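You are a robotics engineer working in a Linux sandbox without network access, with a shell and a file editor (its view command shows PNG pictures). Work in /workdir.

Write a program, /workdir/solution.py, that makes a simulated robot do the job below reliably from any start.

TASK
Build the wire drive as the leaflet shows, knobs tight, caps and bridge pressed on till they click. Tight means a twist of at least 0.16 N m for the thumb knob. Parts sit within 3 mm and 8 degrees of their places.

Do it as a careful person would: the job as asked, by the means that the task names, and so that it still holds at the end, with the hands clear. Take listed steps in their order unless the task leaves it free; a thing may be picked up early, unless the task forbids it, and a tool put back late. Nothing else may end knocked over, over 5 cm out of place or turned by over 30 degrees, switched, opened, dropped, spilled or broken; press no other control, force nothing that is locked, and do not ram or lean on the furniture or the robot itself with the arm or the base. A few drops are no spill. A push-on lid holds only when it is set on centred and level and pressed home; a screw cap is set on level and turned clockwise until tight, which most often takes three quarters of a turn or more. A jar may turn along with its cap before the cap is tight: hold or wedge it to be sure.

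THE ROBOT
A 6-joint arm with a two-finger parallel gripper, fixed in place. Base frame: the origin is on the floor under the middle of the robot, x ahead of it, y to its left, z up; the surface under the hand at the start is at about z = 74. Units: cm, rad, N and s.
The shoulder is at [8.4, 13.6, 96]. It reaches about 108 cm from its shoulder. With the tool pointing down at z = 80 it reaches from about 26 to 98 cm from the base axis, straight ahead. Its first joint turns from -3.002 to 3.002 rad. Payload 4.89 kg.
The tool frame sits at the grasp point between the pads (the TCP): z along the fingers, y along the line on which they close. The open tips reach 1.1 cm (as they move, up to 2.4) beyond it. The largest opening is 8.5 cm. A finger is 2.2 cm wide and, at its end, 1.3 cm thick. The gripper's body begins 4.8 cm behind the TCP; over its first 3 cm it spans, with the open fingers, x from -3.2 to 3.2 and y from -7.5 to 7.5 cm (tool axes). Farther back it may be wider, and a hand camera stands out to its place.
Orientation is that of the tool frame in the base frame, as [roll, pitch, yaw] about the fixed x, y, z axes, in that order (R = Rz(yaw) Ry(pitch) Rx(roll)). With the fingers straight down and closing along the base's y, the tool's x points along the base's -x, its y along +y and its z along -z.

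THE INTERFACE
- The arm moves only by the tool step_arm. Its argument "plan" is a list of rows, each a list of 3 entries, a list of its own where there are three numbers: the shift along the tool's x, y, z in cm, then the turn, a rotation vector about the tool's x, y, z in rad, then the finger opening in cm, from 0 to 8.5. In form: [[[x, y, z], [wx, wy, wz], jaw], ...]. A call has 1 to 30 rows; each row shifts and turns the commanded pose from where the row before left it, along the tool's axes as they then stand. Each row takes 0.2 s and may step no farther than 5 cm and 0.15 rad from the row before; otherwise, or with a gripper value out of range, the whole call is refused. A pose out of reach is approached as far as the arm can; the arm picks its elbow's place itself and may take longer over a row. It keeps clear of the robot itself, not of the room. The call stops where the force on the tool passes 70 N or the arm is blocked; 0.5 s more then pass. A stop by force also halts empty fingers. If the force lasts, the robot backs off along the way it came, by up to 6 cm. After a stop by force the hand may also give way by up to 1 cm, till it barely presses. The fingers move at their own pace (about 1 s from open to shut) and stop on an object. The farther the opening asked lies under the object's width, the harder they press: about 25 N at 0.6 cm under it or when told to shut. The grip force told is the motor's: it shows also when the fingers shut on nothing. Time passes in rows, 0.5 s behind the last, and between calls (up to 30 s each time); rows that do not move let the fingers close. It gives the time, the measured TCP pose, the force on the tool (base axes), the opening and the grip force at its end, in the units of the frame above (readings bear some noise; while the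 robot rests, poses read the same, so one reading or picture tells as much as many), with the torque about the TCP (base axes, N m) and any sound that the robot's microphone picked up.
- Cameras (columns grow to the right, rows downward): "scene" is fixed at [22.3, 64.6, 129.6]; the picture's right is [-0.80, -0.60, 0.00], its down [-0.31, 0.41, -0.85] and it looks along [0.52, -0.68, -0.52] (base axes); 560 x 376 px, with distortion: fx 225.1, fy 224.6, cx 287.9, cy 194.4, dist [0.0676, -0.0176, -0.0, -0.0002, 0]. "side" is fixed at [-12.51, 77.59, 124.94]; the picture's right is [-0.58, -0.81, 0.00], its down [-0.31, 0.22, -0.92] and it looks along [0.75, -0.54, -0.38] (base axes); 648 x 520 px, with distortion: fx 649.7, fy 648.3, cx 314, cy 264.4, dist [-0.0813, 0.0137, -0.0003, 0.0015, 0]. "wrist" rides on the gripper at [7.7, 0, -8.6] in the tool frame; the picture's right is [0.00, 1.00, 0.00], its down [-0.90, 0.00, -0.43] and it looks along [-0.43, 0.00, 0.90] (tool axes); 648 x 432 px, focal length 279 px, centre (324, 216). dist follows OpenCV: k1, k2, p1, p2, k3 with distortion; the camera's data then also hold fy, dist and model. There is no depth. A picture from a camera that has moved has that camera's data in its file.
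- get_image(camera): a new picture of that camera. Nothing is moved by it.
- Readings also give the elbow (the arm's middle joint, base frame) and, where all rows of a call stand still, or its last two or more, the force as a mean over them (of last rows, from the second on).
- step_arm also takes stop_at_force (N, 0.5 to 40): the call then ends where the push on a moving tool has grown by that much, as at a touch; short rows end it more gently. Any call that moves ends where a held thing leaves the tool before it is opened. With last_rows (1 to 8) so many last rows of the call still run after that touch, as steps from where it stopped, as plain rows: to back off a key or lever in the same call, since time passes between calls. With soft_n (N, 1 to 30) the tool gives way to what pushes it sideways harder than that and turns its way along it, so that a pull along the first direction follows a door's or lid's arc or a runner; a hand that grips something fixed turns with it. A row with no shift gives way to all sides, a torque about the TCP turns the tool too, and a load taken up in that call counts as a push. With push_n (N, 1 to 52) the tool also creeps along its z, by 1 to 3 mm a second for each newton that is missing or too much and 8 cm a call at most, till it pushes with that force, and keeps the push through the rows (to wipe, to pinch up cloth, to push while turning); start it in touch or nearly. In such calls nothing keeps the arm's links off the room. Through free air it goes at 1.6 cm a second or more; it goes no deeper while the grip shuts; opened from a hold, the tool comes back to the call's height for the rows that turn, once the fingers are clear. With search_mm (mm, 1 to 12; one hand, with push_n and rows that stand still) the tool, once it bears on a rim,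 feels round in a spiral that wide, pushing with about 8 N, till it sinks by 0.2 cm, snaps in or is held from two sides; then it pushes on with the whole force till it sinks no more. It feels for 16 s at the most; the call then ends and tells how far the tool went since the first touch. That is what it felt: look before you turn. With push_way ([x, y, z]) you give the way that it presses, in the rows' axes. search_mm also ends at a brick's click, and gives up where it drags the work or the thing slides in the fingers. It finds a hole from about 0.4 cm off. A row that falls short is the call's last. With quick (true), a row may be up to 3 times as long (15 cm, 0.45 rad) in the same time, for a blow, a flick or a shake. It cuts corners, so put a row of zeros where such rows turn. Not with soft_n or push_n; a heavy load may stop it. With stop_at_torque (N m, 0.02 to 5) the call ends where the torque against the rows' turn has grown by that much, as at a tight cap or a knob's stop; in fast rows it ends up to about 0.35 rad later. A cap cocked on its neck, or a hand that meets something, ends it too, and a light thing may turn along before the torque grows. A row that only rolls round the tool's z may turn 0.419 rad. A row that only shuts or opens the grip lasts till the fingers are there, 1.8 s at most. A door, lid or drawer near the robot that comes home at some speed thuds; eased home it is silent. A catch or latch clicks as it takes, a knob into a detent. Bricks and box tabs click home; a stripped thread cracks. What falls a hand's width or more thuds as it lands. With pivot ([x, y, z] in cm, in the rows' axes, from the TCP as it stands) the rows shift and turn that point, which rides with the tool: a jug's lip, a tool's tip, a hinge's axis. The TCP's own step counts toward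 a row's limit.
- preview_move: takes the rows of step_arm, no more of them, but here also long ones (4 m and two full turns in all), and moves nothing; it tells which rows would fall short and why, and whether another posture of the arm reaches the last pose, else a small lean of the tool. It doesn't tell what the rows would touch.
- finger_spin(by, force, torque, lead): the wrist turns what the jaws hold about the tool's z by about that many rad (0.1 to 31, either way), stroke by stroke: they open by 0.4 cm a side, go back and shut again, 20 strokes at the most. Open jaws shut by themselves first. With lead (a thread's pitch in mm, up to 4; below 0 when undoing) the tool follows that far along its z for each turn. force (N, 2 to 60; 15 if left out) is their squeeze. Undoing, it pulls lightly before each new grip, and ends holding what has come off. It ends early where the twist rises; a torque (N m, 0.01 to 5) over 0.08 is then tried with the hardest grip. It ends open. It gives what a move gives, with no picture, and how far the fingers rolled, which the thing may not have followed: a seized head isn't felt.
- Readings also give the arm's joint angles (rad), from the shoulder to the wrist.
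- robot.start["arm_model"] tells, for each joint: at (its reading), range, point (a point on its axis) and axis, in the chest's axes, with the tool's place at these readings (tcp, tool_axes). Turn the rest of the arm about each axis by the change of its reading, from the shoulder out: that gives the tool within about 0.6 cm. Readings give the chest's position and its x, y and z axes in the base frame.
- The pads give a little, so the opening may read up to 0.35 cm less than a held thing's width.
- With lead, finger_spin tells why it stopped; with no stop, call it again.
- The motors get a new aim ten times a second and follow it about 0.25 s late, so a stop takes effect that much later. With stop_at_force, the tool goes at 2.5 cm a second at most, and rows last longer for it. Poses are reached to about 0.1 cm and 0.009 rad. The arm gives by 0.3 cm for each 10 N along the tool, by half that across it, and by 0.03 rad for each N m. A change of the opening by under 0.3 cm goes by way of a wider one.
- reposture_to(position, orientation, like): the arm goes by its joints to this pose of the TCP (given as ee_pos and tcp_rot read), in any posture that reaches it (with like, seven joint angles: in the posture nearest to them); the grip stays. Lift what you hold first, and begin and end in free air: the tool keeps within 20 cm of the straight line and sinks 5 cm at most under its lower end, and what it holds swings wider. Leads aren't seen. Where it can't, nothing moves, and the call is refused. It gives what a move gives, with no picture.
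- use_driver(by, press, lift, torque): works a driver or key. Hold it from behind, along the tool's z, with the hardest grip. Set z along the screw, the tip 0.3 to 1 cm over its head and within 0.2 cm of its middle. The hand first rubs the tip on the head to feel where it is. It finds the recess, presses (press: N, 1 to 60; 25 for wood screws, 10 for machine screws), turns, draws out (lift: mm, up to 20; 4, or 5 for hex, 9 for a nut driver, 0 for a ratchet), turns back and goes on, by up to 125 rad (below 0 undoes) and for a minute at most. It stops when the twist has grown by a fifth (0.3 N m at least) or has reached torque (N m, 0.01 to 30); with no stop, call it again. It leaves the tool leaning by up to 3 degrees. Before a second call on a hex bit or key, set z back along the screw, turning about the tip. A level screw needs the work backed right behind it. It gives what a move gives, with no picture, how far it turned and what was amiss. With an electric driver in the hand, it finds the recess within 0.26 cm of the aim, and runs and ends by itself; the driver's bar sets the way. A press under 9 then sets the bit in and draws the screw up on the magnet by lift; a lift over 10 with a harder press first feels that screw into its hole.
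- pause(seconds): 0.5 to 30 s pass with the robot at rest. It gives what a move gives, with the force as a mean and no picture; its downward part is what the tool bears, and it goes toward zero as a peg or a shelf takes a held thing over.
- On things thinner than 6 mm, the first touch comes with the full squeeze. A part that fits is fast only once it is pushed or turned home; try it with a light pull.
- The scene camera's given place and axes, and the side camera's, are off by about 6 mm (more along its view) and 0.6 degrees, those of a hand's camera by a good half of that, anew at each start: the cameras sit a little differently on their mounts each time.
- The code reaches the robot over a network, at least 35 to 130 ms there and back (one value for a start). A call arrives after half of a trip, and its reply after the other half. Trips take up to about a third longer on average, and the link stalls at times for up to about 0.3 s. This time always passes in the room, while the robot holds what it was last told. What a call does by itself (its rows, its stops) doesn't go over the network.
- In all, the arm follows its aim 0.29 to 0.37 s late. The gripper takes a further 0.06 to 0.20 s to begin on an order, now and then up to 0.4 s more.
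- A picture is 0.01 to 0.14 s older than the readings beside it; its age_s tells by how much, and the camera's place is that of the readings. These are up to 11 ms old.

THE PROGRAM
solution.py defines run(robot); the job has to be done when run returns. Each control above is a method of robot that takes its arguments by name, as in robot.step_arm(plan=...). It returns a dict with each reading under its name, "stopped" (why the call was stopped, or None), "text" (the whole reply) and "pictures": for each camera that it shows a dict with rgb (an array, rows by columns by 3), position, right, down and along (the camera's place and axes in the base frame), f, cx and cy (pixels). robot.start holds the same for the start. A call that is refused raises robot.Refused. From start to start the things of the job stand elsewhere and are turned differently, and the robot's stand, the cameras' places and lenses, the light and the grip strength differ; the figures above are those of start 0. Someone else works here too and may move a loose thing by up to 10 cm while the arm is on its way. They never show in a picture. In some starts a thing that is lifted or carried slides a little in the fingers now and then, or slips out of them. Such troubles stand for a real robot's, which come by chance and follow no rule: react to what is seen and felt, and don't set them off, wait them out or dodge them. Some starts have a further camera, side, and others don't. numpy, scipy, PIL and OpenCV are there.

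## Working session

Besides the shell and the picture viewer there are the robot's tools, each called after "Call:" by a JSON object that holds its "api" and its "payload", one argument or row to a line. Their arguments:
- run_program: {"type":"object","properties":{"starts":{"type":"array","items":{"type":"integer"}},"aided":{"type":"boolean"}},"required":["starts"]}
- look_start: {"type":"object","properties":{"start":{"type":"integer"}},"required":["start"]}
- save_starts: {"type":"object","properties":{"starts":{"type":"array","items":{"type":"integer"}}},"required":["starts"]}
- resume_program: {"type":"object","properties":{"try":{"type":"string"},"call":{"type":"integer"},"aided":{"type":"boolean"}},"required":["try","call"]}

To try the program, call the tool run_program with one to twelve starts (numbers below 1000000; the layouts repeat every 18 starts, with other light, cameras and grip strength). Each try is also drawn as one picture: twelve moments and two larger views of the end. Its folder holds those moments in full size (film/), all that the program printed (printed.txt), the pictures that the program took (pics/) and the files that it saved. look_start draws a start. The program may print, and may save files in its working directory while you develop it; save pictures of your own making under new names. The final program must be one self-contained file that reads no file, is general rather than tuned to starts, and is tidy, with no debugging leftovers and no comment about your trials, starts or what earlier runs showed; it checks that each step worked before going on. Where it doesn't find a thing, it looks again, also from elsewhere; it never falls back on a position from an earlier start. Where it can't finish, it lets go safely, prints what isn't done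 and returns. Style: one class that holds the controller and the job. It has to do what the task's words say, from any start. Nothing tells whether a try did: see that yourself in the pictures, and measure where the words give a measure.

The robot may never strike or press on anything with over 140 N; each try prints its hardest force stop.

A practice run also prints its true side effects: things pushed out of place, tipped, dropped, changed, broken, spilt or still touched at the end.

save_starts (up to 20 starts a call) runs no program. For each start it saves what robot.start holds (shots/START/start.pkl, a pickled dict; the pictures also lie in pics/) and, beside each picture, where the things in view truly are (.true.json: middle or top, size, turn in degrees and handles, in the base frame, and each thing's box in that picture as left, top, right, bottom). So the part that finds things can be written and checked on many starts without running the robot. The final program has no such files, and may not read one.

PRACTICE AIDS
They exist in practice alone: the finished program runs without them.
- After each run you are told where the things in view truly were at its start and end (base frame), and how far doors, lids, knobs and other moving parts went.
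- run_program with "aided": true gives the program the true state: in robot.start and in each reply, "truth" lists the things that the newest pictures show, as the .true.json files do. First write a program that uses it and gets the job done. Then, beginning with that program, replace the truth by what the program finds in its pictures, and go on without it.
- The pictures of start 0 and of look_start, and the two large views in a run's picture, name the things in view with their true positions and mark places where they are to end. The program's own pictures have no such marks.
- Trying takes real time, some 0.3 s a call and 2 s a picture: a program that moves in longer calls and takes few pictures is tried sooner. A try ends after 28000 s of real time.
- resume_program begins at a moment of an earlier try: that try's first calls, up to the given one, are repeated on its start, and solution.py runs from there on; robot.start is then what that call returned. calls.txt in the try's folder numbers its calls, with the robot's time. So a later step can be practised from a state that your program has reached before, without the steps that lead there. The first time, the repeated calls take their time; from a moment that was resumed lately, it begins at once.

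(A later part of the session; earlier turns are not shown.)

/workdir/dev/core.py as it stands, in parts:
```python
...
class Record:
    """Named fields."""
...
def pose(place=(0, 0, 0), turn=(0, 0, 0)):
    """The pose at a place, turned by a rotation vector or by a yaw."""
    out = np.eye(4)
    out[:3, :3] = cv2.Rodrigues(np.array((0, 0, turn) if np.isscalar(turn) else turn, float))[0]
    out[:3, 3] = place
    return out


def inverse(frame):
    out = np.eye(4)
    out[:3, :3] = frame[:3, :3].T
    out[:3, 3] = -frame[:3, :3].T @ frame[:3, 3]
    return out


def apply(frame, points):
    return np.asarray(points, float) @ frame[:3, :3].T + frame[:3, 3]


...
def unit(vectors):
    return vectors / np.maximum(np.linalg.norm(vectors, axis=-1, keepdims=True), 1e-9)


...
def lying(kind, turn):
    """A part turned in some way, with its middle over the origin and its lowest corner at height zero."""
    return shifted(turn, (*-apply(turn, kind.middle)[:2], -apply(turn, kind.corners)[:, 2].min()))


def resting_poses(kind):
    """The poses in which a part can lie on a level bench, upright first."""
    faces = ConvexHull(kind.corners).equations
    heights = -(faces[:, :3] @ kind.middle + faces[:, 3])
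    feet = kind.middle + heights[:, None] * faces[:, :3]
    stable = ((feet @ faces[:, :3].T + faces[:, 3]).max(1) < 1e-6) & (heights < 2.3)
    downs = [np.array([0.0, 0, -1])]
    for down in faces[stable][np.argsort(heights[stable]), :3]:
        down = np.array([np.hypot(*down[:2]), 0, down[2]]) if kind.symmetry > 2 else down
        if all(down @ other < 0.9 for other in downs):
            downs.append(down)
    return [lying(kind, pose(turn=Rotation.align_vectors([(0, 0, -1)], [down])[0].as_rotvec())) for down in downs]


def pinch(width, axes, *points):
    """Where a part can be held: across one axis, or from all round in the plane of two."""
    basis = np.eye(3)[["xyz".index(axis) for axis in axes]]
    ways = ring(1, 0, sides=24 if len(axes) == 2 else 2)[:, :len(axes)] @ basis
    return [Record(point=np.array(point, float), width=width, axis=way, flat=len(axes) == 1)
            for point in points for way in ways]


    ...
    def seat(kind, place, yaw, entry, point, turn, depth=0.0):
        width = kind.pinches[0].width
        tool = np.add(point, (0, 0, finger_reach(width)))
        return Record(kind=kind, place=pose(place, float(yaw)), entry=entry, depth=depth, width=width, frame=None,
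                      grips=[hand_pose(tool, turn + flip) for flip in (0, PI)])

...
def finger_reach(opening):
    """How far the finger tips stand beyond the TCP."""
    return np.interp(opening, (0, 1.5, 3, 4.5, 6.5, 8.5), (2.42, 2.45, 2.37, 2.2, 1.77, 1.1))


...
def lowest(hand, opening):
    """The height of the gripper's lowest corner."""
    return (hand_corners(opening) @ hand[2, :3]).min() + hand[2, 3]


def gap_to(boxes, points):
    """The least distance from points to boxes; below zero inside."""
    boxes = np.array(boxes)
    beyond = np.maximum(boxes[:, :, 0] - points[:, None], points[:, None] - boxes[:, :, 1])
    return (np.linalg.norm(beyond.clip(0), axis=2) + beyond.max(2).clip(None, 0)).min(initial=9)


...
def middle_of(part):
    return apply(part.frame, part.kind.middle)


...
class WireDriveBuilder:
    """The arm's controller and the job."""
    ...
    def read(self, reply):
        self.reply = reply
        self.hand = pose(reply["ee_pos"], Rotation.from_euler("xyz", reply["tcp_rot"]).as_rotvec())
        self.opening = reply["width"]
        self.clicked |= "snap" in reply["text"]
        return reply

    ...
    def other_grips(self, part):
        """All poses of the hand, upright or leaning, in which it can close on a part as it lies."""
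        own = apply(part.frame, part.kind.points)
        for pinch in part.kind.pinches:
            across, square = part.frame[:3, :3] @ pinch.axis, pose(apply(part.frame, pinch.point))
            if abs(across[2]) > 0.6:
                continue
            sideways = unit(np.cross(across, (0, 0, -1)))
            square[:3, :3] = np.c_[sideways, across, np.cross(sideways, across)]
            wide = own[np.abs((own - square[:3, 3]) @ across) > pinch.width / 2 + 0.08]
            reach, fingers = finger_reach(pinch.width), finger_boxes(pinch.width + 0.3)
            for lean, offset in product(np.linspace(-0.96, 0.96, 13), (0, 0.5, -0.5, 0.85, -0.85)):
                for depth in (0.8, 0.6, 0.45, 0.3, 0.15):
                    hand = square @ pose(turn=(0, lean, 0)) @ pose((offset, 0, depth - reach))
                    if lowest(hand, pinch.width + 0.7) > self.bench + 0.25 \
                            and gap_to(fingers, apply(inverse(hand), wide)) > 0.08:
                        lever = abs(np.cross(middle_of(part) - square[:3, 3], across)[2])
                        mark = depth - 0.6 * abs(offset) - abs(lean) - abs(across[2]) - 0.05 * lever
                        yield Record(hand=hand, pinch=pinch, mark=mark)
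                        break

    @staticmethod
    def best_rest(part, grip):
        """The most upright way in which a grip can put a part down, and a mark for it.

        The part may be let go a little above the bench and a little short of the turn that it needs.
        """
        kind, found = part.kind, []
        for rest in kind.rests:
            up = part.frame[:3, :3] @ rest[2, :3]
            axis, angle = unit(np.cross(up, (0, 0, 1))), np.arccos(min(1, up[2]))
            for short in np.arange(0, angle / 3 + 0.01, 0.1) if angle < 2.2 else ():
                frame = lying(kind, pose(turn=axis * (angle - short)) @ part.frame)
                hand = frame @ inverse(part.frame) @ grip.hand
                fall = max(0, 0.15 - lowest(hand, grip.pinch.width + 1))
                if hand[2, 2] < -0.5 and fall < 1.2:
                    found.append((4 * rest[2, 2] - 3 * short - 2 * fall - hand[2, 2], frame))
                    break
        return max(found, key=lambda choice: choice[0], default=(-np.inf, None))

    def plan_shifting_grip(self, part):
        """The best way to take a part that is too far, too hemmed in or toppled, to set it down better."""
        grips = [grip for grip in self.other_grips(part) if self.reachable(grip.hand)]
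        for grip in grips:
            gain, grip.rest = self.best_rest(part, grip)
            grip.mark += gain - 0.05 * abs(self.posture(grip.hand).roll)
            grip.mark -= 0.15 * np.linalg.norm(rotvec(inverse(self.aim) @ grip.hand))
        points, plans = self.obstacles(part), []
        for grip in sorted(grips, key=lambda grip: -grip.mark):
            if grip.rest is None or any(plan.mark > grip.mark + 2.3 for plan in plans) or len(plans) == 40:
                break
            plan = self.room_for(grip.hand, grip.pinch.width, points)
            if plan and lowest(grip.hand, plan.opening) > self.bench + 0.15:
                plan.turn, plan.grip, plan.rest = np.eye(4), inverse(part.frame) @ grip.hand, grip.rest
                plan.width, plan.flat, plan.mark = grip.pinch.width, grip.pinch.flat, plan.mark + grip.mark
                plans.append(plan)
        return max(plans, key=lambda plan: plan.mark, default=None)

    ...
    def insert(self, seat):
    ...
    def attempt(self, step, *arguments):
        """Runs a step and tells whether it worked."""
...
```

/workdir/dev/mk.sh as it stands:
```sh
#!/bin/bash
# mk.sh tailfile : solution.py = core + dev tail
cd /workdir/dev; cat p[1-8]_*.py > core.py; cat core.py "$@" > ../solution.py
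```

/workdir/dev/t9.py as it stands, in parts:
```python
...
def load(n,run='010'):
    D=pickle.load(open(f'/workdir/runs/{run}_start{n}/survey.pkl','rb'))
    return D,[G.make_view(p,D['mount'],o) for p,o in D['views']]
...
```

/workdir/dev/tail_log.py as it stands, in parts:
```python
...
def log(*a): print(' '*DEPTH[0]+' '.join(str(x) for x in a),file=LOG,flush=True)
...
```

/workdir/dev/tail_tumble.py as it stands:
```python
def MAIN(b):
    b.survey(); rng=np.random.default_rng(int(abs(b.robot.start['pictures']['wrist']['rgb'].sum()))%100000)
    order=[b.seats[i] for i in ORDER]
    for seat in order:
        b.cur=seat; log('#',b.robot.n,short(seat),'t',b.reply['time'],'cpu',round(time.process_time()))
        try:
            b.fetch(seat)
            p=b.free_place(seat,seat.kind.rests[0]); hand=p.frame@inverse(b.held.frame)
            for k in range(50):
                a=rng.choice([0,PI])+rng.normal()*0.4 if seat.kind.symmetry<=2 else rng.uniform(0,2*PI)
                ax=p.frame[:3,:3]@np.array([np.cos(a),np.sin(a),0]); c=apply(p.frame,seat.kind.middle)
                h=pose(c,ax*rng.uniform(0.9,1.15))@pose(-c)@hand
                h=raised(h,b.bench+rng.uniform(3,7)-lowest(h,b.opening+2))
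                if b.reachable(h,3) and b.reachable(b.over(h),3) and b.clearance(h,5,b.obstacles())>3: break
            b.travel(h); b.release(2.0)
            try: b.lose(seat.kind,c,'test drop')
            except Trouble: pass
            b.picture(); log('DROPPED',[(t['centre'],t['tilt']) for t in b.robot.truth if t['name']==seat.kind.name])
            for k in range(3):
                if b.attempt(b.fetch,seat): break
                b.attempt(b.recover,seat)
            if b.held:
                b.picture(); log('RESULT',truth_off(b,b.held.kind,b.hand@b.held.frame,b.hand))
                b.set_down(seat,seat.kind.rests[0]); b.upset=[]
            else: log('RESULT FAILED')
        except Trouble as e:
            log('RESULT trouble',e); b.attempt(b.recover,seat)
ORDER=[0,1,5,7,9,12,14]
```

```bash
cd /workdir/runs; cat > ../dev/tv.sh <<'E'
#!/bin/bash
for d in /workdir/runs/$1*; do echo "== $d"; grep -E '^#|DROPPED|RESULT|examined|pinch|!!|set_down|Trace|Error|END' $d/log.txt | sed -e "s/np.float64//g; s/array//g; s/{open[^}]*width=/w/; s/'//g; s/  */ /g; s/(\[/[/g; s/\])/]/g" | grep -v 'set_down up \[-\?0\. -\?0\. 1\.\]' | cut -c1-${2:-200}; done
E
bash ../dev/tv.sh 014
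```

```text
== /workdir/runs/014_start30
# 41 <inlet guide -11.2> t 71.5 cpu 78
DROPPED [[78.6, 36.2, 74.6], 90)]
 examined [(<inlet guide [78.5 35.4 74.5] up0.0 m1.64>, [0., 1., 0.], TRUE[-0.01 0.03 0.1 ] yaw-1 tilt90)]
 !! 71 grasp the inlet guide was not where the fingers came down [77.93 35.06 77.52] t 181.4 stopped in row 10: the force on the tool changed by as much as was asked; the commanded pose now lies on th
 examined [(<inlet guide [78.5 35.4 74.5] up0.0 m1.60>, [0., 1., 0.], TRUE[-0.01 -0.05 0.1 ] yaw-0 tilt90)]
 grasp t 248.9 <inlet guide [78.5 35.4 74.5] up0.0 m1.60> w2.40} lean 0.32 (pinch, [-1., -0., -0.], [ 0. , -0. , -0.2]) w 2.4 27.4 TRUE[ 0.04 -0.15 -0.12] yaw0 tilt90
 set_down up [0. 0.3 0.96]
 examined [(<inlet guide [76.1 38. 74.5] up0.0 m1.68>, [0., 1., 0.], TRUE[ 0.02 -0.01 0.1 ] yaw0 tilt90)]
 !! 108 grasp the inlet guide was not where the fingers came down [75.73 37.46 77.37] t 297.7 stopped in row 11: the force on the tool changed by as much as was asked; the commanded pose now lies on t
 examined [(<inlet guide [76.3 38.3 74.5] up0.0 m1.61>, [0., 1., 0.], TRUE[-0.03 -0.02 0.1 ] yaw-0 tilt90)]
 grasp t 359.0 <inlet guide [76.2 38.4 74.5] up0.0 m1.61> w2.40} lean 0.48 (pinch, [-1., -0., -0.], [-0. , 0.2, -0.2]) w 2.41 27.3 TRUE[ 0.04 -0.05 -0.14] yaw1 tilt90
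 set_down up [0. 0.1 1. ]
 examined [(<inlet guide [76.4 37.8 74.5] up0.0 m1.68>, [0., 1., 0.], TRUE[0.05 0.01 0.1 ] yaw0 tilt90)]
 grasp t 411.2 <inlet guide [76.4 37.9 74.5] up0.0 m1.68> w2.40} lean 0.8 (pinch, [ 1., 0., -0.], [-0. , 0.8, 1.6]) w 2.41 27.9 TRUE[ 0.15 -0.04 0. ] yaw0 tilt90
 examined [(<inlet guide [75.9 38. 75.3] up1.0 m1.71>, [0., 0., 1.], TRUE[0. 0.02 0.1 ] yaw-0 tilt0)]
RESULT TRUE[-0. 0.02 -0.15] yaw-0 tilt0
# 174 <middle guide 0.0> t 459.9 cpu 163
DROPPED [[77.2, -31.1, 74.6], 90)]
 examined [(<middle guide [ 77.1 -31.1 74.5] up0.0 m1.54>, [0., 1., 0.], TRUE[-0.01 0.01 0.1 ] yaw-0 tilt90)]
 grasp t 545.3 <middle guide [ 77.1 -31.1 74.5] up0.0 m1.54> w0.80} lean 0.16 (pinch, [-0., 0., 1.], [ 2.2, -0.1, 1.6]) w 0.8 31.3 TRUE[ 0.02 0.01 -0.11] yaw-0 tilt90
 set_down up [0.45 0.48 0.75]
 examined [(<middle guide [ 84.9 -30.9 74.5] up0.0 m1.51>, [0., 1., 0.], TRUE[-0.03 -0.03 0.1 ] yaw0 tilt90)]
 grasp t 604.1 <middle guide [ 84.9 -30.8 74.5] up0.0 m1.51> w1.60} lean 0.47 (pinch, [-1., 0., 0.], [ 0. , 0.2, -0.2]) w 1.59 27.2 TRUE[ 0.01 -0.06 -0.12] yaw-0 tilt90
 set_down up [-0. 0.1 1. ]
 examined [(<middle guide [64. 1.8 74.5] up0.0 m1.54>, [0., 1., 0.], TRUE[-0.04 0.04 0.1 ] yaw-0 tilt90)]
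 grasp t 652.6 <middle guide [64. 1.8 74.5] up0.0 m1.54> w0.80} lean 0.16 (pinch, [ 0., -0., -1.], [ 2.2, -0.1, 1.6]) w 0.79 30.4 TRUE[ 0.05 0.07 -0.1 ] yaw1 tilt90
 set_down up [0.45 0.48 0.75]
 examined [(<middle guide [63.4 4.5 74.5] up0.0 m1.56>, [0., 1., 0.], TRUE[0.04 0. 0.1 ] yaw-0 tilt90)]
 grasp t 709.0 <middle guide [63.5 4.4 74.5] up0.0 m1.56> w1.60} lean 0.8 (pinch, [ 1., 0., -0.], [-0. , 0.5, 1.8]) w 1.61 27.5 TRUE[ 0.05 -0.03 -0.1 ] yaw1 tilt90
 examined [(<middle guide [64. 5.8 75.3] up1.0 m1.41>, [0., 0., 1.], TRUE[0.06 0.02 0.1 ] yaw-0 tilt0)]
RESULT TRUE[-0.03 0.01 -0.07] yaw0 tilt0
# 287 <thumb knob -4.5> t 767.1 cpu 242
DROPPED [[93.4, 16.1, 75.0], 180), [87.6, -17.8, 75.0], 0)]
 examined [(<thumb knob [93.4 16.1 74.8] up-1.0 m1.59>, [-0., 0., -1.], TRUE[-0.02 -0.04 0.08] yaw0 tilt180)]
 examined [(<thumb knob [ 87.6 -17.8 75. ] up1.0 m1.54>, [0., 0., 1.], TRUE[0.04 0.02 0.08] yaw0 tilt0)]
RESULT TRUE[-0.01 -0.02 -0.15] yaw0 tilt0
# 331 <left red arm -1.3> t 882.9 cpu 273
DROPPED [[56.0, 23.8, 75.4], 90)]
 examined [(<left red arm [56.9 23.4 75.4] up0.0 m1.85>, [0., 1., 0.], TRUE[ 0.04 -0.02 0.11] yaw0 tilt90)]
 grasp t 961.1 <left red arm [56.9 23.3 75.4] up0.0 m1.85> w1.90} lean 0.8 (pinch, [ 1., -0., 0.], [-7.3, 0.1, 1.8]) w 1.89 26.3 TRUE[ 0.07 -0.02 -0.09] yaw0 tilt90
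 examined [(<left red arm [60. 28.2 74.6] up1.0 m1.89>, [0., 0., 1.], TRUE[ 0.01 -0.08 0.11] yaw0 tilt0)]
RESULT TRUE[-0.01 -0.01 -0.08] yaw0 tilt0
# 387 <green bridge 0.0> t 1017.7 cpu 303
DROPPED [[74.2, 48.6, 74.8], 0)]
 examined [(<green bridge [74.2 48.6 74.7] up1.0 m1.78>, [0., 0., 1.], TRUE[ 0.04 -0.04 0.07] yaw-0 tilt0)]
RESULT TRUE[-0.02 -0.01 -0.13] yaw-1 tilt0
# 424 <yellow cap -4.5> t 1099.7 cpu 319
DROPPED [[94.1, 43.6, 74.6], 0), [86.0, -1.8, 74.9], 90)]
 examined [(<yellow cap [86. -1.9 74.8] up0.0 m1.89>, [-1., 0., 0.], TRUE[ 0.03 -0.04 0.06] yaw0 tilt90)]
 !! 457 grasp the yellow cap was not between the fingers [86.31 -2.53 76.74] t 1178.0 None
 examined [(<yellow cap [80.5 -4.6 74.8] up0.0 m1.88>, [-1., 0., 0.], TRUE[-0.01 -0.03 0.06] yaw0 tilt90)]
 grasp t 1239.0 <yellow cap [80.5 -4.6 74.8] up0.0 m1.88> w1.88} lean 0.17 (pinch, [-0., -1., -0.], [ 0.5, -0. , 1.1]) w 1.87 30.2 TRUE[-0.01 -0.04 -0.17] yaw0 tilt90
 set_down up [-0.39 0. 0.92]
 examined [(<yellow cap [67.6 -6.4 74.7] up1.0 m1.85>, [0., 0., 1.], TRUE[ 0.07 -0.05 0.06] yaw0 tilt0)]
RESULT TRUE[-0.02 -0.02 -0.1 ] yaw0 tilt0
# 504 <tensioner -8.6> t 1291.7 cpu 356
DROPPED [[58.6, 53.7, 74.9], 0), [77.8, -31.6, 74.9], 90)]
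 examined [(<tensioner [ 77.5 -30.1 74.8] up-0.0 m1.68>, [ 0.01, 1. , -0. ], TRUE[0.04 0.04 0.14] yaw90 tilt90)]
 examined [(<tensioner [59.7 52.6 74.7] up1.0 m1.68>, [0., 0., 1.], TRUE[-0.01 0.01 0.12] yaw-0 tilt0)]
RESULT TRUE[-0.05 -0.01 -0.11] yaw-1 tilt0
END 0 t 1473.1 cpu 457
== /workdir/runs/014_start31
# 41 <inlet guide -11.2> t 74.3 cpu 54
DROPPED [[45.6, 34.1, 74.6], 90)]
 examined [(<inlet guide [44.9 33.8 74.6] up0.0 m1.71>, [0., 1., 0.], TRUE[-0.06 0.04 0.05] yaw-0 tilt90)]
 grasp t 184.0 <inlet guide [44.9 33.8 74.6] up0.0 m1.71> w2.40} lean 0.79 (pinch, [ 1., 0., -0.], [-0. , 0.5, 1.8]) w 2.38 25.9 TRUE[0.08 0.05 0.02] yaw0 tilt90
 examined [(<inlet guide [45.9 32.1 75.3] up1.0 m1.72>, [0., 0., 1.], TRUE[0.03 0.02 0.05] yaw0 tilt0)]
RESULT TRUE[ 0. 0.01 -0.15] yaw0 tilt0
# 97 <middle guide 0.0> t 234.6 cpu 72
DROPPED [[46.4, -7.0, 74.6], 90)]
 examined [(<middle guide [46.5 -7. 74.6] up0.0 m1.52>, [0., 1., 0.], TRUE[ 0. -0.02 0.05] yaw-0 tilt90)]
 grasp t 320.5 <middle guide [46.5 -7. 74.6] up0.0 m1.52> w0.80} lean 0.16 (pinch, [ 0., -0., -1.], [ 2.2, -0.1, 1.6]) w 0.81 29.0 TRUE[ 0.04 0.01 -0.04] yaw-0 tilt90
 set_down up [0.45 0.48 0.75]
 examined [(<middle guide [53.7 -5. 74.6] up0.0 m1.57>, [ 0., -1., 0.], TRUE[-0.03 -0.01 0.05] yaw-0 tilt90)]
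 grasp t 375.3 <middle guide [53.7 -5. 74.6] up0.0 m1.57> w1.60} lean 0.81 (pinch, [-1., -0., -0.], [ 0. , -0.5, 1.8]) w 1.63 26.2 TRUE[ 0.06 0.01 -0. ] yaw0 tilt90
 examined [(<middle guide [54. -6.1 75.3] up1.0 m1.48>, [0., 0., 1.], TRUE[-0.04 0.01 0.05] yaw-0 tilt0)]
RESULT TRUE[-0.03 0. 0. ] yaw-0 tilt0
# 171 <thumb knob -4.5> t 426.4 cpu 114
DROPPED [[77.6, 60.3, 75.0], 0), [50.0, 25.9, 75.0], 180)]
 examined [(<thumb knob [50. 25.9 74.9] up-1.0 m1.57>, [-0., 0., -1.], TRUE[-0.02 0.03 0.03] yaw0 tilt180)]
 !! 203 grasp the thumb knob was not between the fingers [50.44 25.85 76.93] t 506.7 None
 examined [(<thumb knob [53.6 21. 74.9] up-1.0 m1.56>, [-0., 0., -1.], TRUE[-0. 0.02 0.03] yaw0 tilt180)]
 grasp t 565.3 <thumb knob [53.6 21. 74.9] up-1.0 m1.56> w2.48} lean 0.32 (pinch, [ 0.3, -1. , 0. ], [0.5, 0.1, 1.5]) w 2.48 24.1 TRUE[-0.03 -0.01 -0.12] yaw0 tilt180
 set_down up [-0.98 0. -0.22]
 examined [(<thumb knob [75.8 13.1 75.2] up0.2 m1.59>, [-0.98, 0. , 0.18], TRUE[-0. 0. 0.03] yaw0 tilt79)]
 grasp t 613.3 <thumb knob [75.8 13.1 75.2] up0.2 m1.59> w2.48} lean 0.64 (pinch, [0., 1., 0.], [ 0.3, -0. , 1.2]) w 2.49 24.1 TRUE[-0.05 -0.1 -0.08] yaw0 tilt80
 examined [(<thumb knob [76. 13.9 75.1] up1.0 m1.66>, [0., 0., 1.], TRUE[ 0.02 -0.02 0.03] yaw0 tilt0)]
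RESULT TRUE[ 0.04 -0.02 -0.03] yaw0 tilt0
# 265 <left red arm -1.3> t 664.9 cpu 161
DROPPED [[62.9, 42.1, 75.4], 90)]
 examined [(<left red arm [62.6 43. 75.4] up0.0 m1.72>, [0., 1., 0.], TRUE[-0.01 0.03 0.06] yaw-0 tilt90)]
 grasp t 750.0 <left red arm [62.6 43. 75.4] up0.0 m1.72> w1.90} lean 0.32 (pinch, [-1., 0., 0.], [-7.3, 0.1, 2.1]) w 1.88 24.8 TRUE[-0.12 0.02 -0.02] yaw0 tilt90
 set_down up [-0. 0.3 0.96]
 examined [(<left red arm [60. 47.8 74.7] up1.0 m2.03>, [0., 0., 1.], TRUE[0.02 0.06 0.06] yaw1 tilt0)]
RESULT TRUE[-0.01 -0.02 -0.11] yaw0 tilt0
# 322 <green bridge 0.0> t 813.3 cpu 200
DROPPED [[53.6, 52.8, 74.8], 180)]
 examined [(<green bridge [53.6 52.8 74.8] up-1.0 m1.95>, [-0., 0., -1.], TRUE[0.02 0.05 0.02] yaw0 tilt180)]
 grasp t 890.0 <green bridge [53.6 52.7 74.8] up-1.0 m1.95> w1.60} lean 0.8 (pinch, [-0., 1., 0.], [ 1. , -0. , 0.6]) w 1.59 27.8 TRUE[ 0.11 -0.01 -0.05] yaw0 tilt180
 set_down up [-1. 0. 0.]
 examined [(<green bridge [51.9 54. 76. ] up0.0 m1.72>, [-1., 0., 0.], TRUE[-0.02 -0.03 0.06] yaw-0 tilt90)]
 grasp t 939.5 <green bridge [51.9 54.1 76. ] up0.0 m1.72> w1.60} lean 0.48 (pinch, [ 0., -1., 0.], [-0.7, -0. , 0.9]) w 1.62 27.1 TRUE[ 0.05 0.04 -0.09] yaw89 tilt90
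 set_down up [-0.1 -0. 1. ]
 examined [(<green bridge [52. 54.1 74.8] up1.0 m1.82>, [0., 0., 1.], TRUE[-0.04 -0.02 0.02] yaw-1 tilt0)]
RESULT TRUE[ 0.05 0. -0.02] yaw-0 tilt0
# 396 <yellow cap -4.5> t 989.7 cpu 227
DROPPED [[43.8, 37.8, 74.9], 87), [60.9, -2.0, 74.6], 0)]
 examined [(<yellow cap [43.7 37.7 74.9] up0.0 m1.86>, [-1., 0., 0.], TRUE[-0.03 -0.03 0.01] yaw0 tilt87)]
 examined [(<yellow cap [60.9 -2. 74.8] up1.0 m1.90>, [0., 0., 1.], TRUE[-0.05 0.03 0. ] yaw0 tilt0)]
RESULT TRUE[-0.02 -0.03 -0.07] yaw0 tilt0
# 439 <tensioner -8.6> t 1097.4 cpu 252
DROPPED [[66.8, 73.4, 74.9], 0), [50.5, -17.4, 74.9], 0)]
 examined [(<tensioner [ 50.2 -19. 74.8] up1.0 m1.73>, [0., 0., 1.], TRUE[-0.01 0.05 0.06] yaw-0 tilt0)]
RESULT TRUE[ 0.02 -0.03 -0.07] yaw-1 tilt0
END 0 t 1238.8 cpu 334
```

```bash
cd /workdir/dev; python - <<'E'
s=open('p1_geom.py').read()
s=s.replace("if all(down @ other < 0.9 for other in downs):","if all(down @ other < 0.8 for other in downs):")
open('p1_geom.py','w').write(s)
s=open('p5_pick.py').read()
s=s.replace("gap_to(fingers, apply(inverse(hand), wide)) > 0.08","gap_to(fingers, apply(inverse(hand), wide)) > 0.12")
old=s[s.index('    @staticmethod\n    def best_rest'):s.index('    def plan_shifting_grip')]
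new='''    @staticmethod
    def best_rest(part, grip):
        """The most upright way in which a grip can put a part down, and a mark for it.

        At a pinch, the part may be let go a little above the bench and a little short of the turn that it needs.
        """
        kind, found = part.kind, []
        for rest in kind.rests:
            up = part.frame[:3, :3] @ rest[2, :3]
            axis, angle = unit(np.cross(up, (0, 0, 1))), np.arccos(min(1, up[2]))
            gain = 5 * (rest[2, 2] - part.frame[2, 2])
            for short in np.arange(0, angle / 3 + 0.01, 0.1) if angle < 2.2 else ():
                frame = lying(kind, pose(turn=axis * (angle - short)) @ part.frame)
                hand = frame @ inverse(part.frame) @ grip.hand
                fall = max(0, 0.15 - lowest(hand, grip.pinch.width + 1))
                if hand[2, 2] < -0.5 and fall < 1.2:
                    found.append((gain + 3 * (gain > 1) - 4 * short - 4 * fall - hand[2, 2], frame))
        return max(found, key=lambda choice: choice[0], default=(-np.inf, None))

'''
s=s.replace(old,new)
open('p5_pick.py','w').write(s)
s=open('tail_tumble.py').read()
s=s.replace("            for k in range(3):\n","""            b.attempt(b.search,seat.kind)
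            twins=sorted((p for p in b.loose if p.kind is seat.kind),key=lambda p:np.linalg.norm(middle_of(p)-c))
            allseats=b.seats; b.seats=[x for x in b.seats if x is seat or x.kind is not seat.kind]
            for p in twins[1:]: p.mark=0
            for k in range(3):
""").replace("            if b.held:\n","            b.seats=allseats\n            if b.held:\n").replace("ORDER=[0,1,5,7,9,12,14]","ORDER=[14,14,14,12,3,8,8,2,1]").replace("rng.uniform(3,7)","rng.uniform(4,10)").replace("rng.uniform(0.9,1.15)","rng.uniform(1.0,1.35)")
open('tail_tumble.py','w').write(s)
E
bash mk.sh tail_log.py tail_tumble.py
cat > v7.py <<'E'
import sys,time; sys.path.insert(0,'/workdir/dev')
import core as G, numpy as np, pickle
np.set_printoptions(suppress=True,precision=2)
st=pickle.load(open('/workdir/shots/0/start.pkl','rb'))
class Rb: start=st
b=G.WireDriveBuilder(Rb); b.housing=G.pose((66,15,77),-np.pi/2)
for k in G.KINDS:
    if k in (G.OUTLET,G.PRESSURE_ROLL,G.LEFT_ARM): continue
    for r in k.rests[1:]:
        t=time.time(); out=[]
        for yaw in (0.3,1.9):
            part=G.Record(kind=k,frame=G.pose((60,-20,74),yaw)@r); p=b.plan_shifting_grip(part)
            h=p.rest@p.grip
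            out.append(f"w{p.width} tip{G.apply(p.grip,(0,0,G.finger_reach(p.width)))} lean{np.arccos(-(part.frame@p.grip)[2,2]):.2f}>{np.arccos(-h[2,2]):.2f} up{p.rest[2,:3]} fall{max(0,.15-G.lowest(h,p.width+1)):.2f}")
        print(k.name[:8],r[2,:3],' | '.join(dict.fromkeys(out)),round(time.time()-t))
E
OMP_NUM_THREADS=1 python v7.py
```

```text
inlet gu [ 0. -1.  0.] w2.4 tip[ 0.   -0.57  1.84] lean0.96>0.61 up[-0. -0.  1.] fall0.00 | w2.4 tip[ 0.   -0.57  1.84] lean0.96>0.61 up[0. 0. 1.] fall0.00 3
inlet gu [0. 1. 0.] w2.4 tip[0.   0.57 1.84] lean0.96>0.61 up[0. 0. 1.] fall0.00 | w2.4 tip[-0.    0.57  1.84] lean0.96>0.61 up[-0. -0.  1.] fall0.00 2
inlet gu [-0.  0. -1.] w2.4 tip[-0.   -0.28  1.07] lean0.80>0.77 up[-0. -1.  0.] fall0.00 | w2.4 tip[ 0.   -0.28  1.07] lean0.80>0.77 up[-0. -1.  0.] fall0.00 4
middle g [ 0. -1.  0.] w1.6 tip[-0.   -0.57  1.84] lean0.96>0.61 up[-0. -0.  1.] fall0.00 | w1.6 tip[ 0.   -0.57  1.84] lean0.96>0.61 up[0. 0. 1.] fall0.00 2
middle g [0. 1. 0.] w1.6 tip[0.   0.57 1.84] lean0.96>0.61 up[0. 0. 1.] fall0.00 | w1.6 tip[-0.    0.57  1.84] lean0.96>0.61 up[-0. -0.  1.] fall0.00 2
middle g [-0.  0. -1.] w1.6 tip[-0.   -0.28  1.07] lean0.80>0.77 up[-0. -1.  0.] fall0.00 | w1.6 tip[ 0.   -0.28  1.07] lean0.80>0.77 up[-0. -1.  0.] fall0.00 4
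drive ro [-1.  0.  0.] w3.94 tip[0.92 0.   0.87] lean0.80>0.77 up[-0.  0.  1.] fall0.00 | w3.94 tip[ 0.99 -0.    0.92] lean0.64>0.93 up[ 0. -0.  1.] fall0.01 1
thumb kn [-0.  0. -1.] w2.48 tip[ 0.61 -0.    0.89] lean0.96>0.59 up[-1.   -0.   -0.02] fall0.05 | w2.48 tip[ 0.61 -0.    0.89] lean0.96>0.59 up[-1.    0.   -0.02] fall0.05 2
thumb kn [-0.98  0.    0.18] w2.48 tip[ 0.31 -0.    1.17] lean0.64>0.75 up[ 0. -0.  1.] fall0.00 | w2.48 tip[ 0.48 -0.    1.13] lean0.48>0.91 up[0. 0. 1.] fall0.00 1
right re [ 0. -1.  0.] w0.98 tip[ 3.2  -0.08  1.72] lean0.64>0.93 up[-0. -0.  1.] fall0.00 | w0.98 tip[ 3.2  -0.08  1.72] lean0.64>0.93 up[0. 0. 1.] fall0.00 5
right re [0. 1. 0.] w1.9 tip[7.3  0.2  1.71] lean0.96>0.61 up[0. 0. 1.] fall0.00 | w1.9 tip[7.3  0.2  1.71] lean0.96>0.61 up[-0. -0.  1.] fall0.00 5
right re [ 0.27 -0.49 -0.83] w2.8 tip[ 4.56 -0.3   1.26] lean0.51>0.87 up[ 0.2   0.76 -0.61] fall0.36 3
green br [0. 1. 0.] w4.2 tip[0.   0.32 0.42] lean0.96>0.51 up[-0.   0.1  1. ] fall0.00 | w4.2 tip[-0.    0.32  0.42] lean0.96>0.51 up[0.  0.1 1. ] fall0.00 3
green br [ 0. -1.  0.] w4.2 tip[-0.    0.13  0.76] lean0.48>0.89 up[ 0.   -0.2   0.98] fall0.01 | w4.2 tip[0.   0.13 0.76] lean0.48>0.89 up[-0.   -0.2   0.98] fall0.01 4
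green br [-0.  0. -1.] w1.6 tip[1.02 0.   0.64] lean0.80>0.77 up[-1.  0.  0.] fall0.00 | w1.6 tip[-1.02  0.    0.64] lean0.80>0.77 up[ 1. -0.  0.] fall0.00 3
green br [1. 0. 0.] w1.6 tip[-1.15 -0.    1.03] lean0.64>0.93 up[ 0. -0.  1.] fall0.00 | w1.6 tip[0.96 0.   0.35] lean0.64>0.73 up[ 0.2  -0.    0.98] fall0.00 6
green br [-1.  0.  0.] w1.6 tip[-0.96  0.    0.35] lean0.64>0.73 up[-0.2   0.    0.98] fall0.00 | w1.6 tip[-0.45  0.    1.03] lean0.64>0.93 up[ 0. -0.  1.] fall0.00 5
yellow c [-0.  0. -1.] w1.88 tip[ 0.73 -0.    0.13] lean0.96>0.31 up[-0.96 -0.   -0.3 ] fall0.00 | w1.88 tip[ 0.02 -0.    0.8 ] lean0.16>1.01 up[-0.92  0.   -0.39] fall0.07 3
yellow c [-1.  0.  0.] w1.88 tip[ 0.13 -0.    0.58] lean0.48>0.69 up[-0.39 -0.    0.92] fall0.00 | w1.88 tip[ 0.52 -0.    1.07] lean0.16>1.01 up[-0.39 -0.    0.92] fall0.00 1
tensione [ 0.04  0.   -1.  ] w1.66 tip[0.35 0.61 0.21] lean0.80>0.36 up[-0.   -0.71 -0.71] fall0.00 | w1.66 tip[0.31 0.54 0.1 ] lean0.96>0.48 up[ 0.02 -0.88 -0.48] fall0.30 7
tensione [ 0.01 -1.    0.  ] w0.55 tip[5.5  0.14 0.85] lean0.26>0.42 up[-0.02 -0.77  0.63] fall0.00 2
tensione [ 0.01  1.   -0.  ] w0.55 tip[ 5.5  -0.14  0.85] lean0.26>0.42 up[-0.02  0.77  0.63] fall0.00 2
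tensione [-0.    0.71 -0.71] w0.55 tip[ 5.5  -0.26  1.04] lean0.26>0.32 up[ 0.    0.98 -0.2 ] fall0.02 4
tensione [-0.   -0.71 -0.71] w0.55 tip[5.5  0.26 1.04] lean0.26>0.32 up[ 0.   -0.98 -0.2 ] fall0.02 6
tensione [-0.03  0.71  0.71] w0.55 tip[ 5.51 -0.22  0.5 ] lean0.26>0.32 up[-0.01  0.2   0.98] fall0.10 6
tensione [-0.03 -0.71  0.71] w0.55 tip[5.51 0.22 0.5 ] lean0.26>0.32 up[-0.01 -0.2   0.98] fall0.10 5
```

```bash
cd /workdir; ls; ls dev; wc -l dev/p*.py dev/tail*.py solution.py; cat dev/mk.sh; cat dev/ev.sh; cat dev/tv.sh
```

```text
a.png
b.png
dev
dev_bak_013
m0.png
m1.png
pics
runs
shots
solution.py
start0
base0.py
base1.py
cal0.py
core.py
dbg.py
ev.sh
geo.py
hold.py
ld.py
mk.sh
p1_geom.py
p2_find.py
p3_motion.py
p4_look.py
p5_pick.py
p6_mount.py
st.py
t1.py
t10.py
t11.py
t2.py
t3.py
t4.py
t5.py
t6.py
t7.py
t8.py
t9.py
tail_log.py
tail_survey.py
tail_tumble.py
tail_x1.py
tail_x2.py
tail_x3.py
truth.py
tv.sh
u1.py
u2.py
u3.py
u4.py
u5.py
u6.py
u7.py
u8.py
u9.py
v1.py
v2.py
v3.py
v4.py
v5.py
v6.py
v7.py
   515 dev/p1_geom.py
   285 dev/p2_find.py
   156 dev/p3_motion.py
   186 dev/p4_look.py
   192 dev/p5_pick.py
   157 dev/p6_mount.py
    81 dev/tail_log.py
    10 dev/tail_survey.py
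    33 dev/tail_tumble.py
    83 dev/tail_x1.py
    24 dev/tail_x2.py
     9 dev/tail_x3.py
  1605 solution.py
  3336 total
#!/bin/bash
# mk.sh tailfile : solution.py = core + dev tail
cd /workdir/dev; cat p[1-8]_*.py > core.py; cat core.py "$@" > ../solution.py
#!/bin/bash
# ev.sh run : only the eventful lines
for d in /workdir/runs/$1*; do echo "== $d"; awk '
/^#/{h=$0;next}
/!!|search|study|twist [TN]|push_n|lower False|hold.*False|END|Traceback|Error|retake|mark=0.[0-5]|off=0.[2-9]|off=[1-9]|hold.*\] \[.* 0\.[2-9][0-9]*\] \[|force on the tool/{ if(h!=""){print h;h=""} print }' $d/log.txt | grep -v 'minmark' | sed -e 's/stopped in row [0-9]*: //; s/; the commanded pose.*//; s/step_arm //' | cut -c1-${2:-170}; done
#!/bin/bash
for d in /workdir/runs/$1*; do echo "== $d"; grep -E '^#|DROPPED|RESULT|examined|pinch|!!|set_down|Trace|Error|END' $d/log.txt | sed -e "s/np.float64//g; s/array//g; s/{open[^}]*width=/w/; s/'//g; s/  */ /g; s/(\[/[/g; s/\])/]/g" | grep -v 'set_down up \[-\?0\. -\?0\. 1\.\]' | cut -c1-${2:-200}; done
```

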